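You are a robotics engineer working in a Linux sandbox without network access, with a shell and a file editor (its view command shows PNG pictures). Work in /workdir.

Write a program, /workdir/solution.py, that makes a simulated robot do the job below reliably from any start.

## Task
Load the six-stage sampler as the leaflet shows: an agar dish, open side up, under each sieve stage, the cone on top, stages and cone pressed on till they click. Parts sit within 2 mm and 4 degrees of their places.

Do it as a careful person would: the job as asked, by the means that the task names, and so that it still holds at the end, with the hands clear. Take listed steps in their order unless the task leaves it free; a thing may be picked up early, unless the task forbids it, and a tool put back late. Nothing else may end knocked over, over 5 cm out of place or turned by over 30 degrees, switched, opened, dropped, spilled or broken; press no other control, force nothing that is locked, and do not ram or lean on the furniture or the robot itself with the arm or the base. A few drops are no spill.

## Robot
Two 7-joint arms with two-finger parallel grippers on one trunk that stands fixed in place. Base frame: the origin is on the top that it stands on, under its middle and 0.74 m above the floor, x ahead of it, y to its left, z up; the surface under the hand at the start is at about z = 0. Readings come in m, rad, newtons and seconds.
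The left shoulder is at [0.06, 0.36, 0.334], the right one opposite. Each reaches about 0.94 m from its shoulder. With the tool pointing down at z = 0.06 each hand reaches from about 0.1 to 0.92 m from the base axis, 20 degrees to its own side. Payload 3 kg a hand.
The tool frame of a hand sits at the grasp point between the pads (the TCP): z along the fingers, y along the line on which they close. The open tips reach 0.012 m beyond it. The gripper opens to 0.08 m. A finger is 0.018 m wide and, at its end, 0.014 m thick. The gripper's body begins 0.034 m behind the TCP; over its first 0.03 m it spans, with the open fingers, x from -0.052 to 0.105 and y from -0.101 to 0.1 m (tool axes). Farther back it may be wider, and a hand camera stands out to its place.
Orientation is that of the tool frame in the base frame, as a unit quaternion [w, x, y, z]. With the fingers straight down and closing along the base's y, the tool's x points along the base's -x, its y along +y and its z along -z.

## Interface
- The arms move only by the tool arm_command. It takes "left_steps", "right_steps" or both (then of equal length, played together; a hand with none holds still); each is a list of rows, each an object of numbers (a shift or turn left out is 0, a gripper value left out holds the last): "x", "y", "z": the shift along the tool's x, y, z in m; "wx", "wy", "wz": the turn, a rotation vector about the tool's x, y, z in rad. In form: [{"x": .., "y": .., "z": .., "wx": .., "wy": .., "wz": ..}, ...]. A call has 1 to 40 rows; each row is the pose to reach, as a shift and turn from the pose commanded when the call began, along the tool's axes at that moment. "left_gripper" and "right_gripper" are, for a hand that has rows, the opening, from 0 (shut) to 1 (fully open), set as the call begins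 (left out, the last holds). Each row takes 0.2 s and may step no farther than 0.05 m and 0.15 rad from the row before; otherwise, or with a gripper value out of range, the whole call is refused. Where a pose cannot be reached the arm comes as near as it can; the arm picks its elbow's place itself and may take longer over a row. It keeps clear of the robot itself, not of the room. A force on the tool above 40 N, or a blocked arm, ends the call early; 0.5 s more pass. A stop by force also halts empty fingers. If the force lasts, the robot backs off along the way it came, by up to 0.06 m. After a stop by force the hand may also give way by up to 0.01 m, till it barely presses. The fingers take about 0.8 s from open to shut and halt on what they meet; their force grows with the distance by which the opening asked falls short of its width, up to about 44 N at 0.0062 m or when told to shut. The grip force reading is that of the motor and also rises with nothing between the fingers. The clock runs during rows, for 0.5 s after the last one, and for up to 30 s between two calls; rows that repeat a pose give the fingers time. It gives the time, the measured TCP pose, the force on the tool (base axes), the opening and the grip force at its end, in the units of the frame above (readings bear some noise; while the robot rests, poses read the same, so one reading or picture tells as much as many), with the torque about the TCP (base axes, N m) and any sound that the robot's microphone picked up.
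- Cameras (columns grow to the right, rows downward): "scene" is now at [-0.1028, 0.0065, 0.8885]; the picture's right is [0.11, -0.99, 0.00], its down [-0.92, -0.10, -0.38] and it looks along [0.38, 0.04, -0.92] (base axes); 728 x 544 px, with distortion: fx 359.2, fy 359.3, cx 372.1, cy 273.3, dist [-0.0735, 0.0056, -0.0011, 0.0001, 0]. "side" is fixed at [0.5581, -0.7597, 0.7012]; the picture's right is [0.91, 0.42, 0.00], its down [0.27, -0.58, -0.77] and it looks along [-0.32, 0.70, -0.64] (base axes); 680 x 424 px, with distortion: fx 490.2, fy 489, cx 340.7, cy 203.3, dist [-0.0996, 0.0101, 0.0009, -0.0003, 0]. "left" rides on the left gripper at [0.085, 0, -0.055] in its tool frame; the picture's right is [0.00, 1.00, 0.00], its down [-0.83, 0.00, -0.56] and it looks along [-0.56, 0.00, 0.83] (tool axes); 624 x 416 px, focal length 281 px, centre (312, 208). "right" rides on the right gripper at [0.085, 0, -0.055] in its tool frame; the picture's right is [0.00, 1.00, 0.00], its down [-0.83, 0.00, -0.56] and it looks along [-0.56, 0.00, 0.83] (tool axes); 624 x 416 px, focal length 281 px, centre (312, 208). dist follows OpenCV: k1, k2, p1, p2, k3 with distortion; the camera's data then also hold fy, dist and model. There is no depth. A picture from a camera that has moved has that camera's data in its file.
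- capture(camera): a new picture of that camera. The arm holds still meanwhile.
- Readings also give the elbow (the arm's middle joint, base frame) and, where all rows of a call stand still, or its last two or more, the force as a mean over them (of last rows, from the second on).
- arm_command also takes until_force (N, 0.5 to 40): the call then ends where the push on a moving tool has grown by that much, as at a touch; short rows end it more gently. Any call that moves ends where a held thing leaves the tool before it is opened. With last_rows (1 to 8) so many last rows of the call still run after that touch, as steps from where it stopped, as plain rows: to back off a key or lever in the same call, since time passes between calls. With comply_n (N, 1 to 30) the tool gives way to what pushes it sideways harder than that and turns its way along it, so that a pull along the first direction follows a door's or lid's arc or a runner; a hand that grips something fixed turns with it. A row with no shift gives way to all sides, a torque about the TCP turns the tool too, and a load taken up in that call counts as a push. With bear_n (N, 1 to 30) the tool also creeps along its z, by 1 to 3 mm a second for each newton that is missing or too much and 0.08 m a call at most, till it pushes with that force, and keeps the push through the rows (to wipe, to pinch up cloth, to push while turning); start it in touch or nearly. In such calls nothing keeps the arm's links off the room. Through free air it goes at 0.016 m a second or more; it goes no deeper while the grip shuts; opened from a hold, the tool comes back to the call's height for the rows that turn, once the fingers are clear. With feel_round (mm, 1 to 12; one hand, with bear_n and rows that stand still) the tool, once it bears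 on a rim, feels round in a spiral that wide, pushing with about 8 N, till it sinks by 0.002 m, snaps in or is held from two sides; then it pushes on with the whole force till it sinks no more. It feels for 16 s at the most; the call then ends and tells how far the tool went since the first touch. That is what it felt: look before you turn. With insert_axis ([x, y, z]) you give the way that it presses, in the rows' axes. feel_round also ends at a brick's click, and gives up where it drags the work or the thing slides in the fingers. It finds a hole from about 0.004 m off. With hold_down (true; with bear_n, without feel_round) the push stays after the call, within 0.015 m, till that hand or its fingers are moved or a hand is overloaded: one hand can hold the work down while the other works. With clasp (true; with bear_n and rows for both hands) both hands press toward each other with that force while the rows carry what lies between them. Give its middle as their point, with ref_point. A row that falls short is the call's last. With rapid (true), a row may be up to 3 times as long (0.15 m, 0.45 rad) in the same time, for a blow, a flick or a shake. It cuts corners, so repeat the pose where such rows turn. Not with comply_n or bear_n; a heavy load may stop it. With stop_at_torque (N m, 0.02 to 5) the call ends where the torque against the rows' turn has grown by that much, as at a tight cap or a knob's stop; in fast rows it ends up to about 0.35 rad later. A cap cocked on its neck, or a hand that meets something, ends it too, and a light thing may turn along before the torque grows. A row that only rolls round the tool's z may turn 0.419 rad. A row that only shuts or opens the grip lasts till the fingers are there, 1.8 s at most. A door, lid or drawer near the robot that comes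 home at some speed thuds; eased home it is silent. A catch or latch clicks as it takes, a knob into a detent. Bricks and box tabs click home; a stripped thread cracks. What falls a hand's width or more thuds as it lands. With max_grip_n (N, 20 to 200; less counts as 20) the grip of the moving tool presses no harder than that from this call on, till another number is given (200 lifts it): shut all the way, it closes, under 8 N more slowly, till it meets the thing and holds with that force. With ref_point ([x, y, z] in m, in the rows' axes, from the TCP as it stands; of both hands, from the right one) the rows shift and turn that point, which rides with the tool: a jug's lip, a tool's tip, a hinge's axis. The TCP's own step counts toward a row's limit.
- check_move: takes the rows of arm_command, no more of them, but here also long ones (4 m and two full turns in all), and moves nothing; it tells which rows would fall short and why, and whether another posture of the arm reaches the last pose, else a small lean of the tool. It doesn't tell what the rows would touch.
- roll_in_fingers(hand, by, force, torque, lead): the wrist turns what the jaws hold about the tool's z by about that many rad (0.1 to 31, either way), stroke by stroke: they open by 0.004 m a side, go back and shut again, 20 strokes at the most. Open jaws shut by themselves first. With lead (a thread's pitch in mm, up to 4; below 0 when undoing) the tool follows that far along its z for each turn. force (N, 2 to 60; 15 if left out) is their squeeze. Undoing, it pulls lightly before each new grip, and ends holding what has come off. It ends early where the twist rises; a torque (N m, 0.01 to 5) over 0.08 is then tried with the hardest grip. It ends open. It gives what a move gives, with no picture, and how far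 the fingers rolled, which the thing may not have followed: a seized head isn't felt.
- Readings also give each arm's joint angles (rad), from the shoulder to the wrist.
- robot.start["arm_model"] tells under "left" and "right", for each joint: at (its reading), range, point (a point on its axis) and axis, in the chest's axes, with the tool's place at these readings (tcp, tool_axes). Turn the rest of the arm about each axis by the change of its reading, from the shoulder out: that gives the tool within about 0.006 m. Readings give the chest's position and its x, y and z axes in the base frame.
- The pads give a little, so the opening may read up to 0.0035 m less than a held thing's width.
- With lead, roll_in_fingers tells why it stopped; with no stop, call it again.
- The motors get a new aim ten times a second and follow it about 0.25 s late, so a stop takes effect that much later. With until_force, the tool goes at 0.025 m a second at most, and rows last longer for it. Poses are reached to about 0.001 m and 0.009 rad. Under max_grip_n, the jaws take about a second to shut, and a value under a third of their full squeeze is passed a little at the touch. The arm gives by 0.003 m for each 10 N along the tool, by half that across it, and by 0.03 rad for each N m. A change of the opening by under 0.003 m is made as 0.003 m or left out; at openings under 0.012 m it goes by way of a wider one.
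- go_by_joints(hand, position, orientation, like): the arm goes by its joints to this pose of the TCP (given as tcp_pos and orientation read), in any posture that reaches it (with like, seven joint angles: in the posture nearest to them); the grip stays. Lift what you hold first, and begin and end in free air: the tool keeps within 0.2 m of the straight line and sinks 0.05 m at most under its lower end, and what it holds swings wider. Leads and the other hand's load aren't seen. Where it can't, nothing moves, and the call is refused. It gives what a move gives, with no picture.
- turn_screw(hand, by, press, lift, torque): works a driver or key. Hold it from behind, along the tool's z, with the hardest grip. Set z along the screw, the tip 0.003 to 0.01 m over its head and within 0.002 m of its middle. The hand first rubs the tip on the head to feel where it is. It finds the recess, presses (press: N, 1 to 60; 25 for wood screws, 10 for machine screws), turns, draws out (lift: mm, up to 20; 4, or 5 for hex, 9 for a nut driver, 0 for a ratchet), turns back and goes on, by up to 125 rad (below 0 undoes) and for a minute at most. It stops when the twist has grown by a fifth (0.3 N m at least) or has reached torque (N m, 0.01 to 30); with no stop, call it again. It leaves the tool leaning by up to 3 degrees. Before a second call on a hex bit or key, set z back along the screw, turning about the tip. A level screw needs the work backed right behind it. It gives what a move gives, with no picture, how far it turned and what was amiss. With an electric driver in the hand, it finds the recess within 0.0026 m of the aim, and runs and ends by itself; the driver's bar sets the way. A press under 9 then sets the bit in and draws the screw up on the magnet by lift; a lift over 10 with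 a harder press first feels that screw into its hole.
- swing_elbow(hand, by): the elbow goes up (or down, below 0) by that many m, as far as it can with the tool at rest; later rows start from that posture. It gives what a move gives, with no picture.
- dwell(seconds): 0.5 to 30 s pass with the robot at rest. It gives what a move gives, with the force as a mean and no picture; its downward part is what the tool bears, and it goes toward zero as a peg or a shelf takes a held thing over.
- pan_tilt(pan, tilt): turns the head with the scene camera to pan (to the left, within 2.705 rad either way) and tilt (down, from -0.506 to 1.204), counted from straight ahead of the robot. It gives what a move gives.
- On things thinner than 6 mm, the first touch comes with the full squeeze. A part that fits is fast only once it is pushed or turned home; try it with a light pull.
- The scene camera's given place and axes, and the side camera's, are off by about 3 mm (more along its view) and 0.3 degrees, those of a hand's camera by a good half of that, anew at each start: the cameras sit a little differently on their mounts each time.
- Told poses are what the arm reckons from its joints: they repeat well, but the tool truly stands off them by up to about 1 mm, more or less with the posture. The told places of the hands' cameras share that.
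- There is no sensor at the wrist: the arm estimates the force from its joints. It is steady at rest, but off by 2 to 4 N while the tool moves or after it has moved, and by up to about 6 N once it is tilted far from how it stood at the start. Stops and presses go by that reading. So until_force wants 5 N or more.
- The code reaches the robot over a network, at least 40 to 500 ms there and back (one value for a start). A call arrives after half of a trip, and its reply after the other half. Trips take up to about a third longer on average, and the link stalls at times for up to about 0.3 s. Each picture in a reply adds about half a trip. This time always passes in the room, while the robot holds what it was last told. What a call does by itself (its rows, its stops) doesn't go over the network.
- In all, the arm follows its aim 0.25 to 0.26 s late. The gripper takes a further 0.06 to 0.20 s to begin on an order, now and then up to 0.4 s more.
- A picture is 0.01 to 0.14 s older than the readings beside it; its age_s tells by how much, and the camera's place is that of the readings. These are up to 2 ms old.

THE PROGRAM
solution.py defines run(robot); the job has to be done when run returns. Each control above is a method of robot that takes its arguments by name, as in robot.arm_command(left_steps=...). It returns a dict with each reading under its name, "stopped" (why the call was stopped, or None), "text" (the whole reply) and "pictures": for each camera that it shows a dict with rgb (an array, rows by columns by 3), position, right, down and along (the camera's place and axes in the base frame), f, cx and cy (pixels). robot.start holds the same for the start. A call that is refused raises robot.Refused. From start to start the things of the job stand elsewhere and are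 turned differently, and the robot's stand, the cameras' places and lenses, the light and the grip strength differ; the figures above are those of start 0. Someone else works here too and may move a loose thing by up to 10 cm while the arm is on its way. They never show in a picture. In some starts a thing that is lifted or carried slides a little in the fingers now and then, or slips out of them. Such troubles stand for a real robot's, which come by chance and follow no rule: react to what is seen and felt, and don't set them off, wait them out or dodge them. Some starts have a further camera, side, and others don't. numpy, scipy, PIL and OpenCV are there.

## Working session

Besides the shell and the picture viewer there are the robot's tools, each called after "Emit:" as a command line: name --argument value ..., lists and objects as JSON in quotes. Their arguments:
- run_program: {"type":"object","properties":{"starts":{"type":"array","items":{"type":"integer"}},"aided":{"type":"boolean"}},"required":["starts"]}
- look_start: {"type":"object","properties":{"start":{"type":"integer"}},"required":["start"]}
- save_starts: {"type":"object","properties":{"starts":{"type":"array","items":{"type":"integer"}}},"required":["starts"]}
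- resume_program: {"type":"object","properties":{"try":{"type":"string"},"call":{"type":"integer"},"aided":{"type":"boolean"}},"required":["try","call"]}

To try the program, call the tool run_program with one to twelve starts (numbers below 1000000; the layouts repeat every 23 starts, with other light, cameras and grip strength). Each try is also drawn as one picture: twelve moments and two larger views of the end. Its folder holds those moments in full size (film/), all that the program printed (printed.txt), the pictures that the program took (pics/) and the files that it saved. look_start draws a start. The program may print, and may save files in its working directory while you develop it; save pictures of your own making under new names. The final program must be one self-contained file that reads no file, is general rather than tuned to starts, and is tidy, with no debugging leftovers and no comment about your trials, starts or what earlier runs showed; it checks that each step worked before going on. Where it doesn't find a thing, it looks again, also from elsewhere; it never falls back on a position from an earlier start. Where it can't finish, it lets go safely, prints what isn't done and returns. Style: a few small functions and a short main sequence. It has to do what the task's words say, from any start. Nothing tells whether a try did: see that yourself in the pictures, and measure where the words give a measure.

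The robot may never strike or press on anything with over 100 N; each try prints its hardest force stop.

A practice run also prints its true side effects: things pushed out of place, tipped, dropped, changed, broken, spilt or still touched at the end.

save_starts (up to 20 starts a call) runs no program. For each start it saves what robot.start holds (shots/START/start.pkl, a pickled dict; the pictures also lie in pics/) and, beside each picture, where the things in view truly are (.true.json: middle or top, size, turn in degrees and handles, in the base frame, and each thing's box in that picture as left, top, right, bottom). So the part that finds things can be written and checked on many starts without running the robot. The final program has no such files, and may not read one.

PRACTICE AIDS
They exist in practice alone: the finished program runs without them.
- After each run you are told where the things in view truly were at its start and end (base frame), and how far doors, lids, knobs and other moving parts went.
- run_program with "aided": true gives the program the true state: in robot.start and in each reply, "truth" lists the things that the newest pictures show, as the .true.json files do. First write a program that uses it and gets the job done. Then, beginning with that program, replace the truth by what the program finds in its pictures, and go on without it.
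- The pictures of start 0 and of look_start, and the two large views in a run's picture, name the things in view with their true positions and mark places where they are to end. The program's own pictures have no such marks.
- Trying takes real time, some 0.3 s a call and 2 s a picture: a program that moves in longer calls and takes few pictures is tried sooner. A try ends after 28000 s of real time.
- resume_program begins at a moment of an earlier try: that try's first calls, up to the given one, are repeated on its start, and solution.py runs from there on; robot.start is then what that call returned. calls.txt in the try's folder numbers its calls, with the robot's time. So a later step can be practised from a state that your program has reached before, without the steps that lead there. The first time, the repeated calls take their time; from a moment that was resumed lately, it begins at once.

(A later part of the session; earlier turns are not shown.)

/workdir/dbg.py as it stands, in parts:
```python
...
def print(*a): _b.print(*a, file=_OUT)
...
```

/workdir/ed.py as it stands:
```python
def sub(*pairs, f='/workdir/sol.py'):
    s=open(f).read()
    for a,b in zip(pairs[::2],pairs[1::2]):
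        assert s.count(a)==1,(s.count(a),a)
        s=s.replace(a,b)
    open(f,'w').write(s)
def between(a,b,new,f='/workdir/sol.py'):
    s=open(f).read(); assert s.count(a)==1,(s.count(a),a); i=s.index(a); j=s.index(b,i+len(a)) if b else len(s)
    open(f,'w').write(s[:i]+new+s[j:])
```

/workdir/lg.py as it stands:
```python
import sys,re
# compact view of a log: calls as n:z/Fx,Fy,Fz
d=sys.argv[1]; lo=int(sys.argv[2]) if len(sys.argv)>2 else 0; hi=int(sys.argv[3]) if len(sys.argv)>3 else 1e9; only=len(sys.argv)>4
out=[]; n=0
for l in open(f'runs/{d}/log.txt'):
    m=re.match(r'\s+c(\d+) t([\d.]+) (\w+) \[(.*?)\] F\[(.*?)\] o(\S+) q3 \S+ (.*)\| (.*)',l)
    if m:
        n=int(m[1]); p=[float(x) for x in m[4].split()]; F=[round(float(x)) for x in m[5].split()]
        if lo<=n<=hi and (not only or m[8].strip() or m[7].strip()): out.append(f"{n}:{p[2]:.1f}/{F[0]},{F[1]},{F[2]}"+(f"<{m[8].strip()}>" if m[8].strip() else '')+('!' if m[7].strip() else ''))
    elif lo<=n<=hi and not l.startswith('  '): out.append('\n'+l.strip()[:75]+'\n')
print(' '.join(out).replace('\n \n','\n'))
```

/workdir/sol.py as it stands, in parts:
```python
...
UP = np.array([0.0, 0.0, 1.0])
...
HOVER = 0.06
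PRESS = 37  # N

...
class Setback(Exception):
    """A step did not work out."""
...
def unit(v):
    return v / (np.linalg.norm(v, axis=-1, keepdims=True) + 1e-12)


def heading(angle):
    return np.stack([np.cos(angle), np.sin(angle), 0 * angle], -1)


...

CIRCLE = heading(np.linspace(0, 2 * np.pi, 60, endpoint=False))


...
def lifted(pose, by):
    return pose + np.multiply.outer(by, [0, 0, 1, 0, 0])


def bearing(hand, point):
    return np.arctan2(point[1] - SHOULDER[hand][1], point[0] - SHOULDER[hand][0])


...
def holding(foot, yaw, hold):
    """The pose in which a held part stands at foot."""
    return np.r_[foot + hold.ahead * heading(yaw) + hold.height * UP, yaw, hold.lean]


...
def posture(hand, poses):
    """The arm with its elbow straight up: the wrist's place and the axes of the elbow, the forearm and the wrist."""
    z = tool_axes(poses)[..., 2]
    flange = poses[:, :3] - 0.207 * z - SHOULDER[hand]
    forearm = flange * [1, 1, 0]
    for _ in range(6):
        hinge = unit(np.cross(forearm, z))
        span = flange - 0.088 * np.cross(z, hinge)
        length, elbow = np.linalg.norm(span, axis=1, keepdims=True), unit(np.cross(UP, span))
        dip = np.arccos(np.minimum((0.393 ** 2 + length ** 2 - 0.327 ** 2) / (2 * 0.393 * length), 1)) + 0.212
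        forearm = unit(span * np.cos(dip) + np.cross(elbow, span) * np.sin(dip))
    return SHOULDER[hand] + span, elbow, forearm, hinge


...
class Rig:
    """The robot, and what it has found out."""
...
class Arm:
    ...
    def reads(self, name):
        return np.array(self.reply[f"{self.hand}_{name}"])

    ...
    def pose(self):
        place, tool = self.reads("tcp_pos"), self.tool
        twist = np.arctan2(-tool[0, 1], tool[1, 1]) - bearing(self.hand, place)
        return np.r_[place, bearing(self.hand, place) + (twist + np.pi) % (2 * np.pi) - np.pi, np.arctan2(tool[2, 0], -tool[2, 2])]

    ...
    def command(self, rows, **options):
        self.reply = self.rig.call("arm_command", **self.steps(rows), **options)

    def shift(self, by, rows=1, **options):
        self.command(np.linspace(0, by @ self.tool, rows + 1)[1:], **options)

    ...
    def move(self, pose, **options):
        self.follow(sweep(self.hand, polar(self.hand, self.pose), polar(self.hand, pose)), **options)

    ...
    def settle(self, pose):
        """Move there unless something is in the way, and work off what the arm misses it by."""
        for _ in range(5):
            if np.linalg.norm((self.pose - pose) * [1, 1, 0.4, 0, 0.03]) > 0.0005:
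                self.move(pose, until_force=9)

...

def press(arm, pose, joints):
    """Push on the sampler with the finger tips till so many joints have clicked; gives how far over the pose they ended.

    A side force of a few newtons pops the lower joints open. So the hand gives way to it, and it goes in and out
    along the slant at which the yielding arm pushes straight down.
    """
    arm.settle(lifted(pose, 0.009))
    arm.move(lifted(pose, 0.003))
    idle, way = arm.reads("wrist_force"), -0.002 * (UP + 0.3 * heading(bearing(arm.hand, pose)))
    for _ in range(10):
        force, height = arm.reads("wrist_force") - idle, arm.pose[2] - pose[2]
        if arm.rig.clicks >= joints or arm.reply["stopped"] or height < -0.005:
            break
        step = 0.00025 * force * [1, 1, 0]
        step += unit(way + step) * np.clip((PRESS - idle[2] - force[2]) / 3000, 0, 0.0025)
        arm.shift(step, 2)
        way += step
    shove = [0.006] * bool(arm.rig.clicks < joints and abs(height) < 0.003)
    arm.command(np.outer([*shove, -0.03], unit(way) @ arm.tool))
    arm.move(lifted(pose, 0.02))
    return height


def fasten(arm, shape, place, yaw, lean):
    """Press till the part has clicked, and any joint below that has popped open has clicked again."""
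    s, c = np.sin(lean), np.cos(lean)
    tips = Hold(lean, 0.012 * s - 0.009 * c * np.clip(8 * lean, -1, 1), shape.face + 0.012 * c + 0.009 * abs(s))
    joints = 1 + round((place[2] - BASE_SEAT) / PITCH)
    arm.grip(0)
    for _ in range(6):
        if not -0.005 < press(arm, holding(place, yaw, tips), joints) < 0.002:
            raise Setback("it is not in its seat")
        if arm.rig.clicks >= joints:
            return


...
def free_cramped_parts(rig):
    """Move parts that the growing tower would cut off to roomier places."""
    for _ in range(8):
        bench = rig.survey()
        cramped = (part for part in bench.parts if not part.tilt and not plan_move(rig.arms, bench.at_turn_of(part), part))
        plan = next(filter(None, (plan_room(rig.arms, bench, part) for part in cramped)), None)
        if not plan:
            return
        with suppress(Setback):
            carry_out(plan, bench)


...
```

```bash
cd /workdir && ls exp*.py; cat > exp10.py <<'E'
def _run(robot):
    rig = Rig(robot); rig.clicks = 7
    arm = min(rig.arms, key=lambda a: a.pose[2]); top = arm.pose; pose = lifted(top, -0.02)
    res = {}
    for k in range(48):
        v = 'ABCDEF'[k % 6]
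        arm.settle(lifted(pose, 0.009)); arm.move(lifted(pose, 0.003))
        p0, idle, way, cmd = arm.pose[:3], arm.reads("wrist_force"), -0.002 * (UP + 0.3 * heading(bearing(arm.hand, pose))), 0 * UP
        for _ in range(10):
            force = arm.reads("wrist_force") - idle
            if force[2] + idle[2] > 34.5 or arm.reply["stopped"]: break
            step = 0.00025 * force * [1, 1, 0]
            step += unit(way + step) * np.clip((PRESS - idle[2] - force[2]) / 3000, 0, 0.0025)
            arm.shift(step, 2); way += step; cmd += step
        c0, p1 = rig.clicks, arm.pose[:3]; back = p1 - (p0 + cmd)
        if v == 'A': arm.command(np.outer([-0.03], unit(way) @ arm.tool))
        if v == 'B': arm.command(np.outer([0.03], unit(back) @ arm.tool))
        if v == 'C': arm.command(np.outer([0.09], unit(back) @ arm.tool), rapid=True)
        if v == 'D': arm.command(np.array([back * t for t in np.linspace(0.1, 1, 10)] + [back + 0.001 * UP, back + 0.002 * UP]) @ arm.tool)
        if v == 'E': arm.command(np.array([back + 0.002 * UP]) @ arm.tool)
        if v == 'F': arm.command(np.outer([0.049], unit(back) @ arm.tool))
        n = str(arm.reply.get('heard')).count('pop'); p2 = arm.pose[:3]
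        arm.move(lifted(pose, 0.02))
        print(' ', v, c0, n, rig.clicks, 'F', force, 'way', -way / way[2], 'back', back * 1000, 'off', (p2 - p1) * 1000)
        res.setdefault(v, []).append(f'{c0}/{n}/{rig.clicks}')
    for v in res: print(v, *res[v])
E
cat sol.py dbg.py exp10.py > solution.py; sed -n 616,624p runs/044_start56/calls.txt
```

```text
exp1.py
exp2.py
exp3.py
exp4.py
exp5.py
exp6.py
exp7.py
exp8.py
exp9.py
exph.py
616 816.2 s arm_command
617 817.3 s arm_command
618 818.3 s arm_command
619 819.2 s arm_command
620 820.1 s arm_command
621 821.3 s arm_command
622 822.4 s arm_command
623 822.6 s check_move
624 826.5 s arm_command
```

Emit:
resume_program --try "044_start56" --call 620

```text
start 56: the program ran to its end; ended at 1506 s after 662 calls; force stops 0; side effects: none; picture: runs/045_start56/film.png
truly, at the start (base frame, m): small agar dish middle [0.257, -0.121, 0.011], turned 12.0 degrees; small agar dish middle [0.439, 0.177, 0.007], turned 25.0 degrees; small agar dish middle [0.361, -0.345, 0.007], turned 3.0 degrees; small agar dish middle [0.243, -0.201, 0.011], turned -45.0 degrees; small agar dish middle [0.44, -0.18, 0.007], turned -31.0 degrees; small agar dish middle [0.458, -0.096, 0.007], turned 81.0 degrees; sieve stage middle [0.39, 0.307, 0.015], turned -172.0 degrees; sieve stage middle [0.174, 0.234, 0.015], turned -52.0 degrees; sieve stage middle [0.44, 0.566, 0.015], turned -173.0 degrees; sieve stage middle [0.1, 0.553, 0.015], turned -121.0 degrees; sieve stage middle [0.451, 0.427, 0.015], turned -159.0 degrees; sieve stage middle [0.319, 0.417, 0.015], turned -88.0 degrees; inlet cone middle [0.355, 0.075, 0.026], turned -148.0 degrees; leaflet middle [0.603, 0.324, 0.133], turned -92.0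 degrees; dish tray middle [0.312, -0.131, 0.005], turned -91.0 degrees
truly, at the end (base frame, m): small agar dish middle [0.245, 0.125, 0.065], turned 82.0 degrees; small agar dish middle [0.245, 0.124, 0.041], turned -1.0 degrees; small agar dish middle [0.245, 0.125, 0.161], turned 69.0 degrees; small agar dish middle [0.245, 0.126, 0.113], turned 18.0 degrees; small agar dish middle [0.246, 0.125, 0.137], turned 84.0 degrees; small agar dish middle [0.245, 0.125, 0.089], turned 168.0 degrees; sieve stage middle [0.245, 0.125, 0.049], turned 137.0 degrees; sieve stage middle [0.245, 0.125, 0.073], turned 24.0 degrees; sieve stage middle [0.245, 0.125, 0.097], turned 108.0 degrees; sieve stage middle [0.245, 0.125, 0.121], turned 110.0 degrees; sieve stage middle [0.245, 0.125, 0.145], turned 140.0 degrees; sieve stage middle [0.245, 0.125, 0.169], turned -151.0 degrees; inlet cone middle [0.245, 0.125, 0.204], turned 174.0 degrees; dish tray middle [0.312, -0.131, 0.005], turned -91.0 degrees; leaflet middle [0.603, 0.324, 0.133], turned -92.0 degrees
A 7/0/7 7/0/7 7/1/6 7/0/7 7/0/7 7/1/6 6/0/6 7/1/6
B 7/0/7 7/1/6 6/0/7 7/0/7 7/0/7 7/1/6 7/0/7 7/0/7
C 7/1/6 7/0/7 7/0/7 7/1/6 6/0/6 7/1/6 7/1/6 7/0/7
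D 7/0/7 7/0/7 7/0/7 7/0/7 7/0/7 7/0/7 7/0/7 7/0/7
E 7/0/7 7/1/6 7/1/6 7/0/7 7/0/7 7/1/6 7/0/7 7/1/6
F 7/1/6 7/0/7 7/1/6 7/1/6 7/0/7 7/1/6 6/0/6 7/1/6
END [] 0 []
```

```bash
cd /workdir && grep -E '^  [AD] ' runs/045_start56/log.txt | sed 's/  */ /g' | head -8; python - <<'E'
from ed import *
sub("v = 'ABCDEF'[k % 6]","v = 'ADGDH'[k % 5]","range(48)","range(45)","        if v == 'E':","""        if v == 'G': arm.command(np.array([back * t for t in np.linspace(0.04, 1.2, 30)]) @ arm.tool)
        if v == 'H': arm.command(np.array([back * t for t in np.linspace(0.2, 1.2, 6)]) @ arm.tool)
        if v == 'E':""",f='exp10.py')
E
cat sol.py dbg.py exp10.py > solution.py; grep 'plan_move cone' runs/044_*/log.txt | awk -F: '{a[$1]=$2} END{for(k in a) print k,a[k]}' | cut -c1-110; sed -n 754,758p runs/044_start58/calls.txt
```

```text
 A 7 0 7 F [ 0.7 0.3 34.9] way [-0.1 -0.26 -1. ] back [ 1.31 4.96 18.9 ] off [ 1.1 3. 10.4]
 D 7 0 7 F [-0.2 -0.8 34.1] way [-0.06 -0.29 -1. ] back [ 1.16 4.01 18.14] off [ 0.3 -0.3 2.5]
 A 7 0 7 F [-0.8 0. 33.3] way [-0.1 -0.26 -1. ] back [ 2.22 4.12 18.13] off [ 0.8 3.7 10.3]
 D 7 0 7 F [-0.9 -0.4 33.2] way [-0.11 -0.24 -1. ] back [ 2.06 3.88 17.05] off [0.4 0.3 2.2]
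 A 7 1 6 F [-0.1 -0.3 35. ] way [-0.03 -0.28 -1. ] back [ 0.6 3.99 17.08] off [ 0. 3.9 11.2]
 D 7 0 7 F [ 1.7 -1.3 32.9] way [-0.13 -0.21 -1. ] back [ 2.06 4.39 17. ] off [0.3 0.4 1.7]
 A 7 0 7 F [-0.4 -0.8 34.6] way [-0.06 -0.21 -1. ] back [ 0.96 4. 18.57] off [ 0.4 2.8 10. ]
 D 7 0 7 F [-0.3 0.9 35.3] way [-0.1 -0.24 -1. ] back [ 1.69 4.01 17.87] off [0.3 0.1 1.3]
runs/044_start55/log.txt plan_move cone [163.73 205.46   0.  ] right twist -1.50 lean 0.0 to [269.22  53.02 17
runs/044_start54/log.txt plan_move cone [467.76 372.44   0.  ] left twist -0.00 lean 0.15 to [292.8   52.33 17
runs/044_start62/log.txt plan_move cone [438.03 241.46   0.  ] left twist -0.00 lean 0.15 to [291.58 207.55 17
runs/044_start53/log.txt plan_move cone [439.95  77.7    0.  ] left twist 1.35 lean 0.15 to [315.68  63.73 178
runs/044_start60/log.txt plan_move cone [463.16 262.97   0.  ] left twist -0.00 lean 0.15 to [280.31 165.65 17
runs/044_start59/log.txt plan_move cone [537.07 -70.38   0.  ] right twist 1.80 lean 0.3 to [316.48 181.27 178
runs/044_start58/log.txt plan_move cone [438.62 125.14   0.  ] left twist -0.00 lean 0.15 to [300.65   7.82 17
runs/044_start56/log.txt plan_move cone [353.87  73.84   0.  ] right twist 0.90 lean 0.0 to [245.35 125.03 178
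754 932.1 s arm_command
755 932.9 s arm_command
756 933.7 s arm_command
757 934.7 s arm_command
758 935.7 s arm_command
```

Emit:
resume_program --try "044_start58" --call 756

```text
start 58: the program ran to its end; ended at 1640 s after 639 calls; force stops 13, the hardest at 51 N; side effects: none; picture: runs/046_start58/film.png
truly, at the start (base frame, m): small agar dish middle [0.495, -0.326, 0.007], turned -169.0 degrees; small agar dish middle [0.422, -0.043, 0.007], turned 136.0 degrees; small agar dish middle [0.246, -0.159, 0.007], turned -91.0 degrees; small agar dish middle [0.235, -0.097, 0.007], turned -84.0 degrees; small agar dish middle [0.517, -0.2, 0.007], turned -35.0 degrees; small agar dish middle [0.301, -0.464, 0.007], turned 171.0 degrees; sieve stage middle [0.269, 0.459, 0.015], turned -51.0 degrees; sieve stage middle [0.355, 0.161, 0.015], turned -31.0 degrees; sieve stage middle [0.404, 0.406, 0.015], turned 153.0 degrees; sieve stage middle [0.487, 0.292, 0.015], turned -8.0 degrees; sieve stage middle [0.183, 0.266, 0.015], turned -177.0 degrees; sieve stage middle [0.421, 0.045, 0.015], turned 115.0 degrees; inlet cone middle [0.44, 0.127, 0.026], turned -88.0 degrees; leaflet middle [0.672, 0.133, 0.133], turned -89.0 degrees; dish tray middle [0.367, -0.248, 0.005], turned -91.0 degrees
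truly, at the end (base frame, m): small agar dish middle [0.302, 0.007, 0.137], turned -44.0 degrees; small agar dish middle [0.301, 0.007, 0.065], turned -180.0 degrees; small agar dish middle [0.3, 0.007, 0.089], turned -146.0 degrees; small agar dish middle [0.301, 0.008, 0.041], turned -53.0 degrees; small agar dish middle [0.301, 0.007, 0.113], turned 88.0 degrees; small agar dish middle [0.301, 0.007, 0.161], turned -109.0 degrees; sieve stage middle [0.301, 0.008, 0.049], turned -123.0 degrees; sieve stage middle [0.301, 0.008, 0.073], turned 9.0 degrees; sieve stage middle [0.301, 0.008, 0.097], turned 92.0 degrees; sieve stage middle [0.301, 0.008, 0.121], turned -53.0 degrees; sieve stage middle [0.301, 0.008, 0.145], turned 167.0 degrees; sieve stage middle [0.301, 0.008, 0.169], turned -164.0 degrees; inlet cone middle [0.301, 0.008, 0.204], turned -114.0 degrees; dish tray middle [0.367, -0.248, 0.005], turned -91.0 degrees; leaflet middle [0.672, 0.133, 0.133], turned -89.0 degrees
A 7/0/7 7/0/7 7/0/7 7/0/7 7/0/7 7/0/7 7/0/7 7/0/7 7/0/7
D 7/0/7 7/0/7 7/0/7 7/0/7 7/0/7 7/0/7 7/0/7 7/0/7 7/0/7 7/0/7 7/0/7 7/0/7 7/0/7 7/0/7 7/0/7 7/0/7 7/0/7 7/0/7
G 7/0/7 7/0/7 7/0/7 7/0/7 7/0/7 7/0/7 7/0/7 7/0/7 7/0/7
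H 7/0/7 7/0/7 7/0/7 7/0/7 7/0/7 7/0/7 7/0/7 7/0/7 7/0/7
END [] 0 []
```

```bash
cd /workdir && sed -i 's/rig.clicks = 7/rig.clicks = 6/' exp10.py; cat sol.py dbg.py exp10.py > solution.py; grep 'plan_move yellow' runs/044_start56/log.txt | tail -1;  grep 'plan_move green' runs/044_start58/log.txt | tail -1
```

```text
plan_move yellow [449.26 426.3    0.  ] left twist -0.00 lean 0.15 to [245.08 124.59 130.  ]
plan_move green [487.42 287.4    0.  ] left twist -0.00 lean 0.15 to [300.65   7.82 106.  ]
```

Emit:
resume_program --try "044_start56" --call 455

```text
start 56: the program ran to its end; ended at 1285 s after 575 calls; force stops 3, the hardest at 44 N; side effects: none; picture: runs/047_start56/film.png
truly, at the start (base frame, m): small agar dish middle [0.257, -0.121, 0.011], turned 12.0 degrees; small agar dish middle [0.439, 0.177, 0.007], turned 25.0 degrees; small agar dish middle [0.361, -0.345, 0.007], turned 3.0 degrees; small agar dish middle [0.243, -0.201, 0.011], turned -45.0 degrees; small agar dish middle [0.44, -0.18, 0.007], turned -31.0 degrees; small agar dish middle [0.458, -0.096, 0.007], turned 81.0 degrees; sieve stage middle [0.39, 0.307, 0.015], turned -172.0 degrees; sieve stage middle [0.174, 0.234, 0.015], turned -52.0 degrees; sieve stage middle [0.44, 0.566, 0.015], turned -173.0 degrees; sieve stage middle [0.1, 0.553, 0.015], turned -121.0 degrees; sieve stage middle [0.451, 0.427, 0.015], turned -159.0 degrees; sieve stage middle [0.319, 0.417, 0.015], turned -88.0 degrees; inlet cone middle [0.355, 0.075, 0.026], turned -148.0 degrees; leaflet middle [0.603, 0.324, 0.133], turned -92.0 degrees; dish tray middle [0.312, -0.131, 0.005], turned -91.0 degrees
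truly, at the end (base frame, m): small agar dish middle [0.245, 0.125, 0.065], turned 82.0 degrees; small agar dish middle [0.245, 0.124, 0.041], turned -1.0 degrees; small agar dish middle [0.361, -0.345, 0.007], turned 3.0 degrees; small agar dish middle [0.246, 0.125, 0.113], turned 18.0 degrees; small agar dish middle [0.246, 0.126, 0.137], turned 83.0 degrees; small agar dish middle [0.245, 0.125, 0.089], turned 167.0 degrees; sieve stage middle [0.245, 0.125, 0.049], turned 137.0 degrees; sieve stage middle [0.245, 0.125, 0.073], turned 24.0 degrees; sieve stage middle [0.245, 0.125, 0.097], turned 107.0 degrees; sieve stage middle [0.245, 0.125, 0.121], turned 109.0 degrees; sieve stage middle [0.245, 0.125, 0.145], turned 139.0 degrees; sieve stage middle [0.319, 0.417, 0.015], turned -88.0 degrees; inlet cone middle [0.355, 0.075, 0.026], turned -148.0 degrees; dish tray middle [0.312, -0.131, 0.005], turned -91.0 degrees; leaflet middle [0.603, 0.324, 0.133], turned -92.0 degrees
A 7/0/7 7/1/6 7/1/6 7/3/4 6/1/5 6/0/6 6/2/4 6/0/6 6/0/6
D 7/0/6 7/0/7 7/0/7 7/0/6 7/0/7 6/0/7 6/0/6 6/0/6 6/1/5 4/0/4 6/0/6 6/0/6 6/0/6 4/0/6 4/0/6 6/0/6 4/0/4 6/0/6
G 7/1/6 7/0/7 7/0/7 6/0/6 6/0/6 6/0/6 6/0/6 6/0/6 6/0/6
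H 7/0/7 7/0/7 7/0/7 4/0/5 5/0/5 6/0/6 4/0/4 6/1/5 6/0/6
END [] 0 []
```

```bash
cd /workdir && grep -E '^  [ADGH] ' runs/047_start56/log.txt | sed 's/  */ /g; s/way.*back/b/' | head -24; python lg.py 047_start56 14 28;  python lg.py 047_start56 150 235
```

```text
 A 7 0 7 F [-2.1 1.2 35.3] b [ 3.04 -3.27 13.53] off [ 2.5 -2.9 15.7]
 D 7 0 6 F [-1.9 1.5 33.4] b [ 2.87 -4. 13.46] off [ 0.4 -0.2 1.5]
 G 7 1 6 F [-3.1 0.3 33.3] b [ 3.21 -5.01 12.77] off [ 1.4 -1.3 2.5]
 D 7 0 7 F [-1.9 0.5 34.3] b [ 3.23 -3.46 13.06] off [0.6 0.2 1.3]
 H 7 0 7 F [-1.2 0. 33.1] b [ 2.59 -3.28 12.04] off [ 0.2 -0.9 1.5]
 A 7 1 6 F [-1.7 0.6 33.3] b [ 2.83 -3.48 13.15] off [ 1.8 -1.6 15.4]
 D 7 0 7 F [-1.3 0.4 37.1] b [ 3.89 -4.94 15.41] off [ 0.4 -1. 1.7]
 G 7 0 7 F [-2.2 1.8 33.6] b [ 3.15 -3.13 13.43] off [ 0.9 -0.1 2.1]
 D 7 0 6 F [ 0.8 -0.5 33.6] b [ 2.83 -3.46 13.24] off [0.2 0. 0.9]
 H 7 0 7 F [-2.4 -2.6 34.1] b [ 3.12 -3.62 13.39] off [ 1.1 -0.6 2.7]
 A 7 1 6 F [ 1.8 2.5 34.9] b [ 2.81 -4.04 12.31] off [ 3.9 -2.4 15.1]
 D 7 0 7 F [-0.2 3. 36.6] b [ 3.17 -3.82 13.69] off [0.2 0.1 1.7]
 G 7 0 7 F [ 0.7 1.1 36.5] b [ 3.01 -4.01 14.47] off [ 0.4 -1.3 2.8]
 D 6 0 7 F [ 1. 3.8 33.8] b [ 3.45 -3.16 12.68] off [ 0.2 -0.1 1.6]
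 H 7 0 7 F [-1.9 0.9 35.5] b [ 3.08 -3.93 13.35] off [ 0.9 -0.9 2.2]
 A 7 3 4 F [-1. 0.1 35.2] b [ 2.65 -3.8 12.69] off [ 2.6 -2.8 16.1]
 D 6 0 6 F [-0.1 2. 32.1] b [ 3.1 -3.82 13.32] off [-0.3 -0.3 1.6]
 G 6 0 6 F [-0.3 -1.7 32.7] b [ 4.23 -4.61 14.01] off [ 1.4 -1.3 2.4]
 D 6 0 6 F [-1.3 1.3 35.8] b [ 2.31 -4.1 12.82] off [0.1 0.3 1.5]
 H 4 0 5 F [-4.5 2.2 29.9] b [ 2.06 -2.89 11.08] off [-0.1 0. 1.4]
 A 6 1 5 F [ 0.7 2.2 32.9] b [ 3.29 -4.08 13.16] off [ 3.7 -3.5 14.6]
 D 6 1 5 F [-0.9 0.4 37.9] b [ 3.97 -3.58 13.7 ] off [ 0.5 -1.1 1.6]
 G 6 0 6 F [-0.6 1. 35.2] b [ 3.75 -4.65 14.6 ] off [ 1.7 -2. 2.9]
 D 4 0 4 F [-0.4 -2.3 0.6] b [ 3.09 -3.29 14.15] off [ 3.3 -2.9 15.7]
23:167.6/-3,2,11 24:167.3/-4,2,20 25:167.2/-5,1,25 26:167.1/-3,3,30 27:167.1/-4,3,36
150:166.9/-4,3,38 157:167.4/0,1,13 158:167.3/1,1,18 159:167.2/-1,1,23 160:167.1/-2,0,28 161:167.0/0,0,34 162:167.0/0,1,37 172:167.6/-1,-1,7<pop> 173:167.5/0,0,12 174:167.4/-2,2,18 175:167.2/-4,5,27 176:167.2/-6,1,32 177:167.1/-1,4,37 178:168.7/-2,1,-1<snap> 183:167.7/2,0,7 184:167.6/-4,-2,16 185:167.4/-1,0,21 186:167.1/1,3,27 187:167.0/-2,-1,30 188:167.0/-3,1,37 194:167.7/-2,4,10 195:167.6/-4,2,14 196:167.4/-2,6,23 197:167.3/-4,4,28 198:167.2/-2,4,33 199:167.2/-3,3,38 200:183.3/-2,-1,2<pop, pop, pop> 206:167.5/3,1,11 207:167.5/4,1,16<snap> 208:167.4/1,0,24<snap> 209:167.3/0,0,29 210:167.2/2,2,35 217:167.6/0,1,12 218:167.4/0,3,20 219:167.3/-1,2,24 220:167.2/0,2,29 221:167.1/0,1,34 222:167.1/-1,-2,36 228:167.7/-2,0,10 229:167.5/-2,2,15 230:167.4/-3,2,20 231:167.3/-4,1,26 232:167.2/-2,1,34 233:167.2/-3,2,37
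```

```bash
cd /workdir && grep -n -i -E 'circle|heading|spiral|wig' exp[1-6].py exph.py | cut -c1-200 | head; python - <<'E'
from ed import *
between('def press(','def fasten(','''def press(arm, pose, joints, sway):
    """Push on the sampler with the finger tips till so many joints have clicked; gives how far over the pose they ended.

    A side force of a few newtons pops the lower joints open. So the hand gives way to it, goes in along the slant
    at which the yielding arm pushes straight down, and eases off to where it truly is. A tight joint is swayed home.
    """
    arm.settle(lifted(pose, 0.009))
    arm.move(lifted(pose, 0.004))
    aim, idle, slant = arm.pose[:3], arm.reads("wrist_force"), -unit(UP + 0.3 * heading(bearing(arm.hand, pose)))
    for _ in range(24):
        force, height = arm.reads("wrist_force") - idle * [1, 1, 0], arm.pose[2] - pose[2]
        if arm.rig.clicks >= joints or arm.reply["stopped"] or height < -0.005 or force[2] > PRESS:
            break
        step = 0.0002 * force * [1, 1, 0] + 0.0013 * (slant if force[2] > 4 else -UP)
        arm.shift(step, 2)
        aim = aim + step
    if arm.rig.clicks < joints and not arm.reply["stopped"]:
        arm.command(sway * np.sin(np.linspace(0, np.pi, 40))[:, None] ** 0.5 * heading(np.arange(40) / 2) @ arm.tool)
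    back = (arm.pose[:3] - aim) * (not arm.reply["stopped"])
    arm.command(np.vstack([np.linspace(0, back, 11)[1:], np.linspace(back, back + 0.005 * UP, 6)[1:]]) @ arm.tool)
    return height


''')
sub('PRESS = 37  # N','PRESS = 32  # N','''    for _ in range(6):
        if not -0.005 < press(arm, holding(place, yaw, tips), joints) < 0.002:''','''    for sway in (0.0006, 0.001, 0.0014) * 2:
        if not -0.005 < press(arm, holding(place, yaw, tips), joints, sway) < 0.002:''')
E
cat > exp11.py <<'E'
def _run(robot):
    rig = Rig(robot); rig.clicks = 6
    arm = min(rig.arms, key=lambda a: a.pose[2]); top = arm.pose; pose = lifted(top, -0.02)
    out = []
    for k in range(12):
        s = f'{rig.clicks}:'
        for j in range(5):
            if rig.clicks >= 7: break
            w = (0.0006, 0.001, 0.0014)[(j + k) % 3]; print('  press', w)
            press(arm, pose, 7, w); s += f'{"sml"[(j + k) % 3]}{rig.clicks}'
        out.append(s)
        for j in range(4):
            if rig.clicks < 7: break
            arm.settle(lifted(pose, 0.005)); arm.shift(-0.009 * UP, 4); arm.shift((0.001 + 0.0005 * j) * heading(k * 2.4), 2); arm.shift(0.02 * UP); arm.shift(0 * UP, 3)
    print(*out)
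E
cat sol.py dbg.py exp11.py > solution.py
```

```text
exp2.py:18:    def foot(beta, d, z): return SHOULDER['left'] * [1, 1, 0] + d * heading(beta) + z * UP
exp2.py:22:            a = at(arm.hand, 0.28 * heading(beta) + z * UP, tw, lean); b = np.r_[0.04 * heading(beta) + z * UP, a[3:]]
exp3.py:11:    def foot(beta, d, z): return SHOULDER['left'] * [1, 1, 0] + d * heading(beta) + z * UP
exp6.py:13:            idle, way = arm.reads("wrist_force"), -0.002 * (UP + 0.3 * heading(bearing(arm.hand, pose)))
```

Emit:
resume_program --try "044_start56" --call 455

```text
start 56: the program ran to its end; ended at 1075 s after 368 calls; force stops 0; side effects: none; picture: runs/048_start56/film.png
truly, at the start (base frame, m): small agar dish middle [0.257, -0.121, 0.011], turned 12.0 degrees; small agar dish middle [0.439, 0.177, 0.007], turned 25.0 degrees; small agar dish middle [0.361, -0.345, 0.007], turned 3.0 degrees; small agar dish middle [0.243, -0.201, 0.011], turned -45.0 degrees; small agar dish middle [0.44, -0.18, 0.007], turned -31.0 degrees; small agar dish middle [0.458, -0.096, 0.007], turned 81.0 degrees; sieve stage middle [0.39, 0.307, 0.015], turned -172.0 degrees; sieve stage middle [0.174, 0.234, 0.015], turned -52.0 degrees; sieve stage middle [0.44, 0.566, 0.015], turned -173.0 degrees; sieve stage middle [0.1, 0.553, 0.015], turned -121.0 degrees; sieve stage middle [0.451, 0.427, 0.015], turned -159.0 degrees; sieve stage middle [0.319, 0.417, 0.015], turned -88.0 degrees; inlet cone middle [0.355, 0.075, 0.026], turned -148.0 degrees; leaflet middle [0.603, 0.324, 0.133], turned -92.0 degrees; dish tray middle [0.312, -0.131, 0.005], turned -91.0 degrees
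truly, at the end (base frame, m): small agar dish middle [0.361, -0.345, 0.007], turned 3.0 degrees; sieve stage middle [0.245, 0.125, 0.049], turned 137.0 degrees; sieve stage middle [0.245, 0.125, 0.073], turned 24.0 degrees; sieve stage middle [0.245, 0.125, 0.097], turned 108.0 degrees; sieve stage middle [0.245, 0.125, 0.121], turned 110.0 degrees; sieve stage middle [0.245, 0.125, 0.145], turned 140.0 degrees; sieve stage middle [0.319, 0.417, 0.015], turned -88.0 degrees; inlet cone middle [0.355, 0.075, 0.026], turned -148.0 degrees; dish tray middle [0.312, -0.131, 0.005], turned -91.0 degrees; leaflet middle [0.603, 0.324, 0.133], turned -92.0 degrees
6:s7 6:m7 6:l7 6:s7 6:m7 6:l7 6:s7 6:m6l6s6m6l7 6:l7 6:s6m7 6:m7 6:l7
END [] 0 []
```

```bash
cd /workdir && python lg.py 048_start56 0 400 s | head -1;  python lg.py 048_start56 160 240
```

```text
19:167.2/0,3,33<snap> 26:167.6/-3,2,14<pop> 44:167.2/-1,1,34<snap> 48:167.6/-3,3,13<pop> 67:166.9/-1,0,34<snap> 73:167.6/-4,4,15<pop> 94:167.2/1,1,33<snap> 100:167.4/-4,1,12<pop> 118:167.0/-3,1,31<snap> 121:167.3/2,3,13<pop> 138:167.2/0,0,33<snap> 141:167.4/-3,1,13<pop> 158:167.1/1,2,32<snap> 163:182.9/-1,0,1<pop> 196:167.1/3,2,34<snap> 197:171.6/0,0,3<pop> 246:167.1/1,1,33<snap> 250:167.3/-1,5,13<pop> 270:167.0/-2,2,34<snap> 272:167.7/-3,2,13<pop> 310:167.1/-2,2,33<snap> 312:167.6/-3,5,13<pop> 335:167.1/1,2,35<snap> 343:167.4/-3,1,14<pop> 360:167.1/-1,-2,31<snap> 362:167.3/0,4,14<pop> 
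161:167.3/-2,3,13 162:167.3/-2,0,13 163:182.9/-1,0,1<pop> 171:167.7/-2,-1,8 172:167.6/-3,0,11 173:167.5/-1,3,17 174:167.4/-2,0,19 175:167.4/-3,-1,21 176:167.3/-4,-1,24 177:167.3/-1,2,27 178:166.9/-6,0,33 179:166.9/-3,0,32 187:167.4/0,2,8 188:167.2/-4,1,14 189:167.1/-1,3,16 190:167.1/-2,4,20 191:167.0/1,3,21 192:167.0/0,0,23 193:166.9/-4,0,26 194:166.9/-2,3,32 195:167.0/1,5,34 196:167.1/3,2,34<snap> 197:171.6/0,0,3<pop> 206:167.5/-2,0,8 207:167.7/0,2,13 208:167.6/-4,2,17 209:167.6/-1,0,18 210:167.5/-2,1,21 211:167.5/-2,-1,24 212:167.4/0,2,29 213:167.4/-1,3,33 214:167.4/-1,3,31 221:167.5/-2,-2,7 222:167.4/-2,1,13 223:167.3/-1,0,15 224:167.3/-2,-2,17 225:167.2/-3,-1,20 226:167.2/-4,0,23 227:167.1/-6,-1,28 228:166.9/-3,1,31 229:166.9/-3,-1,33 230:166.9/-2,-1,32 239:167.4/0,1,12 240:167.3/0,2,15
```

```bash
cd /workdir && python - <<'E'
from ed import *
sub('def press(arm, pose, joints, sway):','def press(arm, pose, joints):',
'arm.command(sway * np.sin(np.linspace(0, np.pi, 40))[:, None] ** 0.5 * heading(np.arange(40) / 2) @ arm.tool)','arm.command(SWAY @ arm.tool)',
'PRESS = 32  # N\n','PRESS = 32  # N\nSWAY = 0.0013 * np.sin(np.linspace(0, np.pi, 40))[:, None] ** 0.5 * heading(np.arange(40) / 2)  # a spiral out and back\n',
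''' @ arm.tool)
    return height
''',''' @ arm.tool)
    arm.move(lifted(pose, 0.02))
    return height
''','''    for sway in (0.0006, 0.001, 0.0014) * 2:
        if not -0.005 < press(arm, holding(place, yaw, tips), joints, sway) < 0.002:
            raise Setback("it is not in its seat")
        if arm.rig.clicks >= joints:
            return
''','''    for _ in range(8):
        height = press(arm, holding(place, yaw, tips), joints)
        if arm.rig.clicks >= joints:
            return
        if not -0.005 < height < 0.002:
            raise Setback("it is not in its seat")
''')
s=open('sol.py').read(); i=s.index('SWAY = '); j=s.index('\n',i)+1; line=s[i:j]; s=s[:i]+s[j:]
s=s.replace('60, endpoint=False))\n','60, endpoint=False))\n'+line); open('sol.py','w').write(s)
E
cat sol.py dbg.py > solution.py; python -c "import solution"
cat > cl.sh <<'E'
for d in runs/$1_*; do echo -n "${d#*start}: "; grep -E '^  c.*\| *[a-z]' $d/log.txt | sed -E 's/^ *c([0-9]+).*\| (.*)/\1:\2/; s/snap/S/g; s/pop/p/g; s/, //g' | tr '\n' ' '; echo; done
E
```

```text
(no output)
```

Emit:
run_program --starts '[61,63,64,65,66,67]' --aided true

```text
start 61: the program ran to its end; ended at 831 s after 613 calls; force stops 0; side effects: none; picture: runs/049_start61/film.png
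truly, at the start (base frame, m): small agar dish middle [0.193, -0.19, 0.007], turned 162.0 degrees; small agar dish middle [0.502, -0.055, 0.007], turned -54.0 degrees; small agar dish middle [0.577, 0.005, 0.007], turned -172.0 degrees; small agar dish middle [0.4, -0.037, 0.011], turned -7.0 degrees; small agar dish middle [0.396, -0.323, 0.007], turned -158.0 degrees; small agar dish middle [0.486, -0.213, 0.007], turned -40.0 degrees; sieve stage middle [0.359, 0.36, 0.015], turned -16.0 degrees; sieve stage middle [0.19, 0.014, 0.015], turned 146.0 degrees; sieve stage middle [0.232, 0.323, 0.015], turned -146.0 degrees; sieve stage middle [0.32, 0.223, 0.015], turned -174.0 degrees; sieve stage middle [0.294, 0.447, 0.015], turned -123.0 degrees; sieve stage middle [0.35, 0.051, 0.015], turned 151.0 degrees; inlet cone middle [0.119, 0.135, 0.026], turned -31.0 degrees; leaflet middle [0.602, 0.277, 0.133], turned -85.0 degrees; dish tray middle [0.358, -0.146, 0.005], turned -86.0 degrees
truly, at the end (base frame, m): small agar dish middle [0.271, 0.103, 0.089], turned -172.0 degrees; small agar dish middle [0.27, 0.103, 0.065], turned -14.0 degrees; small agar dish middle [0.27, 0.104, 0.113], turned -76.0 degrees; small agar dish middle [0.27, 0.103, 0.041], turned -79.0 degrees; small agar dish middle [0.27, 0.103, 0.161], turned -30.0 degrees; small agar dish middle [0.27, 0.104, 0.137], turned 84.0 degrees; sieve stage middle [0.27, 0.103, 0.049], turned -58.0 degrees; sieve stage middle [0.27, 0.104, 0.073], turned 151.0 degrees; sieve stage middle [0.27, 0.104, 0.097], turned -166.0 degrees; sieve stage middle [0.27, 0.104, 0.121], turned 111.0 degrees; sieve stage middle [0.27, 0.104, 0.145], turned 166.0 degrees; sieve stage middle [0.27, 0.104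, 0.169], turned 165.0 degrees; inlet cone middle [0.27, 0.104, 0.205], turned 12.0 degrees
seen_hold SLID [ 1.84 -0.41  4.74]
Another try with the cone part: the right arm did not arrive (stopped in row 7 (right hand): the held thing left the tool; the commanded pose is now t
Another try with the cone part: it is not where it was looked for.
The sampler is loaded; 7 of its 7 joints have clicked.
END [('c', 1, 0)] 13 [1. 1.]

start 63: the program ran to its end; ended at 816 s after 653 calls; force stops 0; side effects: none; picture: runs/049_start63/film.png
truly, at the start (base frame, m): small agar dish middle [0.397, -0.149, 0.011], turned 176.0 degrees; small agar dish middle [0.202, -0.088, 0.007], turned -52.0 degrees; small agar dish middle [0.476, -0.12, 0.007], turned -73.0 degrees; small agar dish middle [0.409, 0.244, 0.007], turned -160.0 degrees; small agar dish middle [0.136, 0.052, 0.007], turned -121.0 degrees; small agar dish middle [0.291, -0.107, 0.011], turned 111.0 degrees; sieve stage middle [0.162, 0.588, 0.015], turned -82.0 degrees; sieve stage middle [0.382, 0.318, 0.015], turned -72.0 degrees; sieve stage middle [0.318, 0.599, 0.015], turned -76.0 degrees; sieve stage middle [0.3, 0.479, 0.015], turned -7.0 degrees; sieve stage middle [0.171, 0.281, 0.015], turned -4.0 degrees; sieve stage middle [0.333, 0.395, 0.015], turned -170.0 degrees; inlet cone middle [0.398, 0.123, 0.026], turned 114.0 degrees; leaflet middle [0.593, 0.369, 0.133], turned -90.0 degrees; dish tray middle [0.355, -0.072, 0.005], turned -88.0 degrees
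truly, at the end (base frame, m): small agar dish middle [0.256, 0.182, 0.137], turned -112.0 degrees; small agar dish middle [0.256, 0.182, 0.089], turned -30.0 degrees; small agar dish middle [0.255, 0.182, 0.041], turned -80.0 degrees; small agar dish middle [0.255, 0.182, 0.065], turned -131.0 degrees; small agar dish middle [0.255, 0.183, 0.113], turned 173.0 degrees; sieve stage middle [0.255, 0.182, 0.049], turned 169.0 degrees; sieve stage middle [0.255, 0.182, 0.073], turned -107.0 degrees; sieve stage middle [0.255, 0.182, 0.097], turned 173.0 degrees; sieve stage middle [0.255, 0.182, 0.121], turned -145.0 degrees; sieve stage middle [0.255, 0.182, 0.146], turned -29.0 degrees; sieve stage middle [0.255, 0.182, 0.17], turned 143.0 degrees; inlet cone middle [0.255, 0.182, 0.205], turned 107.0 degrees; leaflet middle [0.593, 0.369, 0.133], turned -90.0 degrees
plan_room for yellow: yellow
Another try with the dish part: the right arm did not arrive (stopped in row 6 (right hand): the held thing left the tool; the commanded pose is now t
Another try with the dish part: it is not where it was looked for.
Another try with the blue part: it is not where it was looked for.
The sampler is loaded; 7 of its 7 joints have clicked.
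END [('t', 1, 0), ('t', 1, 0), ('c', 1, 0)] 12 [1. 1.]

start 64: the program ran to its end; ended at 1222 s after 899 calls; force stops 0; side effects: none; picture: runs/049_start64/film.png
truly, at the start (base frame, m): small agar dish middle [0.427, 0.097, 0.007], turned 161.0 degrees; small agar dish middle [0.247, -0.097, 0.011], turned 163.0 degrees; small agar dish middle [0.337, -0.438, 0.007], turned -86.0 degrees; small agar dish middle [0.6, -0.046, 0.007], turned -161.0 degrees; small agar dish middle [0.283, -0.257, 0.011], turned 46.0 degrees; small agar dish middle [0.446, -0.042, 0.007], turned -138.0 degrees; sieve stage middle [0.103, 0.207, 0.015], turned 64.0 degrees; sieve stage middle [0.257, 0.19, 0.015], turned 60.0 degrees; sieve stage middle [0.372, 0.44, 0.015], turned -137.0 degrees; sieve stage middle [0.328, 0.334, 0.015], turned 46.0 degrees; sieve stage middle [0.158, 0.063, 0.015], turned -72.0 degrees; sieve stage middle [0.42, 0.305, 0.015], turned -99.0 degrees; inlet cone middle [0.363, 0.21, 0.026], turned -119.0 degrees; leaflet middle [0.634, 0.233, 0.133], turned -88.0 degrees
truly, at the end (base frame, m): small agar dish middle [0.282, 0.049, 0.041], turned -158.0 degrees; small agar dish middle [0.28, 0.063, 0.091], turned 96.0 degrees; small agar dish middle [0.28, 0.076, 0.161], turned -24.0 degrees; small agar dish middle [0.28, 0.072, 0.138], turned -59.0 degrees; small agar dish middle [0.281, 0.067, 0.114], turned 97.0 degrees; small agar dish middle [0.281, 0.058, 0.067], turned -126.0 degrees; sieve stage middle [0.282, 0.054, 0.052], turned 83.0 degrees; sieve stage middle [0.281, 0.059, 0.075], turned 57.0 degrees; sieve stage middle [0.281, 0.063, 0.099], turned 144.0 degrees; sieve stage middle [0.28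, 0.068, 0.122], turned 36.0 degrees; sieve stage middle [0.28, 0.072, 0.146], turned -21.0 degrees; sieve stage middle [0.28, 0.077, 0.17], turned -171.0 degrees; inlet cone middle [0.363, 0.21, 0.026], turned -119.0 degrees
was looked for.
Another try with the yellow part: the right arm did not arrive (stopped in row 5 (right hand): the held thing left the tool; the commanded pose is now
Another try with the yellow part: it is not where it was looked for.
plan_room for yellow: yellow
plan_room for yellow: yellow
plan_room for yellow: yellow
plan_room for yellow: yellow
plan_room for yellow: yellow
Another try with the red part: it is not in its seat.
Another try with the red part: it is not where it was looked for.
Not loaded: red, cone; it is nowhere to be seen.
END [('d', -2, 11), ('d', -5, 11), ('d', -4, 11), ('d', -3, 11), ('d', -3, 11), ('t', -3, 11), ('t', -5, 11), ('t', -5, 11), ('t', -6, 11), ('t', -6,

start 65: the program ran to its end; ended at 764 s after 584 calls; force stops 0; side effects: none; picture: runs/049_start65/film.png
truly, at the start (base frame, m): small agar dish middle [0.285, -0.272, 0.011], turned -101.0 degrees; small agar dish middle [0.351, -0.19, 0.011], turned -65.0 degrees; small agar dish middle [0.329, -0.38, 0.011], turned 179.0 degrees; small agar dish middle [0.476, -0.189, 0.007], turned -152.0 degrees; small agar dish middle [0.455, 0.017, 0.007], turned 157.0 degrees; small agar dish middle [0.142, -0.156, 0.007], turned 173.0 degrees; sieve stage middle [0.425, 0.387, 0.015], turned -150.0 degrees; sieve stage middle [0.441, 0.155, 0.015], turned 130.0 degrees; sieve stage middle [0.333, 0.227, 0.015], turned 51.0 degrees; sieve stage middle [0.293, 0.096, 0.015], turned 105.0 degrees; sieve stage middle [0.145, 0.061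, 0.015], turned -85.0 degrees; sieve stage middle [0.243, 0.289, 0.015], turned -47.0 degrees; inlet cone middle [0.086, 0.196, 0.026], turned -169.0 degrees; leaflet middle [0.602, 0.121, 0.133], turned -93.0 degrees; dish tray middle [0.315, -0.289, 0.005], turned -95.0 degrees
truly, at the end (base frame, m): small agar dish middle [0.256, -0.012, 0.113], turned -35.0 degrees; small agar dish middle [0.256, -0.012, 0.089], turned -39.0 degrees; small agar dish middle [0.255, -0.013, 0.161], turned -137.0 degrees; small agar dish middle [0.256, -0.013, 0.137], turned -107.0 degrees; small agar dish middle [0.255, -0.012, 0.065], turned 109.0 degrees; small agar dish middle [0.255, -0.013, 0.041], turned -142.0 degrees; sieve stage middle [0.255, -0.012, 0.049], turned 161.0 degrees; sieve stage middle [0.255, -0.012, 0.073], turned 98.0 degrees; sieve stage middle [0.255, -0.012, 0.097], turned 7.0 degrees; sieve stage middle [0.255, -0.012, 0.121], turned 60.0 degrees; sieve stage middle [0.255, -0.012, 0.145], turned -108.0 degrees; sieve stage middle [0.255, -0.012, 0.17], turned -88.0 degrees; inlet cone middle [0.255, -0.012, 0.205], turned -149.0 degrees; dish tray middle [0.315, -0.289, 0.005], turned -95.0 degrees
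The sampler is loaded; 7 of its 7 joints have clicked.
END [('t', 1, 0), ('c', 1, 0)] 13 [1. 1.]

start 66: the program ran to its end; ended at 886 s after 673 calls; force stops 0; side effects: none; picture: runs/049_start66/film.png
truly, at the start (base frame, m): small agar dish middle [0.165, 0.161, 0.007], turned -157.0 degrees; small agar dish middle [0.322, 0.007, 0.011], turned 6.0 degrees; small agar dish middle [0.477, -0.049, 0.007], turned 116.0 degrees; small agar dish middle [0.155, 0.03, 0.007], turned 124.0 degrees; small agar dish middle [0.309, -0.155, 0.011], turned -114.0 degrees; small agar dish middle [0.241, 0.126, 0.007], turned -64.0 degrees; sieve stage middle [0.405, 0.435, 0.015], turned 77.0 degrees; sieve stage middle [0.364, 0.537, 0.015], turned 57.0 degrees; sieve stage middle [0.501, 0.523, 0.015], turned 85.0 degrees; sieve stage middle [0.196, 0.66, 0.015], turned 147.0 degrees; sieve stage middle [0.202, 0.506, 0.015], turned -117.0 degrees; sieve stage middle [0.39, 0.14, 0.015], turned 37.0 degrees; inlet cone middle [0.352, 0.309, 0.026], turned -27.0 degrees; leaflet middle [0.654, 0.304, 0.133], turned -94.0 degrees; dish tray middle [0.333, -0.052, 0.005], turned -95.0 degrees
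truly, at the end (base frame, m): small agar dish middle [0.284, 0.208, 0.065], turned -158.0 degrees; small agar dish middle [0.283, 0.207, 0.089], turned 80.0 degrees; small agar dish middle [0.284, 0.208, 0.137], turned 19.0 degrees; small agar dish middle [0.284, 0.208, 0.113], turned 125.0 degrees; small agar dish middle [0.284, 0.207, 0.161], turned -151.0 degrees; small agar dish middle [0.284, 0.208, 0.041], turned -125.0 degrees; sieve stage middle [0.284, 0.208, 0.049], turned 32.0 degrees; sieve stage middle [0.283, 0.208, 0.073], turned -8.0 degrees; sieve stage middle [0.283, 0.208, 0.097], turned 48.0 degrees; sieve stage middle [0.283, 0.208, 0.121], turned 46.0 degrees; sieve stage middle [0.283, 0.208, 0.145], turned 162.0 degrees; sieve stage middle [0.283, 0.208, 0.169], turned 105.0 degrees; inlet cone middle [0.283, 0.208, 0.205], turned -85.0 degrees
Another try with the blue part: it left the fingers.
Another try with the blue part: it is not where it was looked for.
Another try with the green part: the left arm did not arrive (stopped in row 1 (left hand): the held thing left the tool; the commanded pose is now th
Another try with the green part: it is not where it was looked for.
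Another try with the green part: the left arm did not arrive (stopped in row 8 (left hand): the held thing left the tool; the commanded pose is now th
Another try with the green part: it is not where it was looked for.
The sampler is loaded; 7 of its 7 joints have clicked.
END [('c', 1, 0)] 13 [1. 1.]

start 67: the program ran to its end; ended at 801 s after 585 calls; force stops 0; side effects: none; picture: runs/049_start67/film.png
truly, at the start (base frame, m): small agar dish middle [0.43, -0.005, 0.011], turned 161.0 degrees; small agar dish middle [0.127, -0.188, 0.007], turned -64.0 degrees; small agar dish middle [0.411, -0.105, 0.011], turned 9.0 degrees; small agar dish middle [0.504, 0.03, 0.007], turned -16.0 degrees; small agar dish middle [0.107, 0.015, 0.007], turned 63.0 degrees; small agar dish middle [0.463, -0.216, 0.011], turned -35.0 degrees; sieve stage middle [0.354, 0.284, 0.015], turned 162.0 degrees; sieve stage middle [0.452, 0.191, 0.015], turned -135.0 degrees; sieve stage middle [0.33, 0.448, 0.015], turned 3.0 degrees; sieve stage middle [0.256, 0.399, 0.015], turned -156.0 degrees; sieve stage middle [0.252, 0.6, 0.015], turned -132.0 degrees; sieve stage middle [0.262, 0.263, 0.015], turned -126.0 degrees; inlet cone middle [0.454, 0.302, 0.026], turned 73.0 degrees; leaflet middle [0.629, 0.331, 0.133], turned -80.0 degrees; dish tray middle [0.388, -0.119, 0.005], turned -84.0 degrees
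truly, at the end (base frame, m): small agar dish middle [0.293, 0.127, 0.041], turned 166.0 degrees; small agar dish middle [0.293, 0.129, 0.137], turned -26.0 degrees; small agar dish middle [0.293, 0.129, 0.113], turned -44.0 degrees; small agar dish middle [0.293, 0.129, 0.089], turned 17.0 degrees; small agar dish middle [0.293, 0.128, 0.065], turned 23.0 degrees; small agar dish middle [0.294, 0.129, 0.161], turned 27.0 degrees; sieve stage middle [0.293, 0.128, 0.049], turned 161.0 degrees; sieve stage middle [0.293, 0.129, 0.073], turned -113.0 degrees; sieve stage middle [0.293, 0.129, 0.097], turned -60.0 degrees; sieve stage middle [0.293, 0.129, 0.121], turned 148.0 degrees; sieve stage middle [0.293, 0.129, 0.145], turned 132.0 degrees; sieve stage middle [0.293, 0.129, 0.169], turned -134.0 degrees; inlet cone middle [0.293, 0.129, 0.204], turned 37.0 degrees; leaflet middle [0.629, 0.331, 0.133], turned -80.0 degrees
plan_room for dish: None
plan_room for dish: None
The sampler is loaded; 7 of its 7 joints have clicked.
END [] 13 [1. 2.]
```

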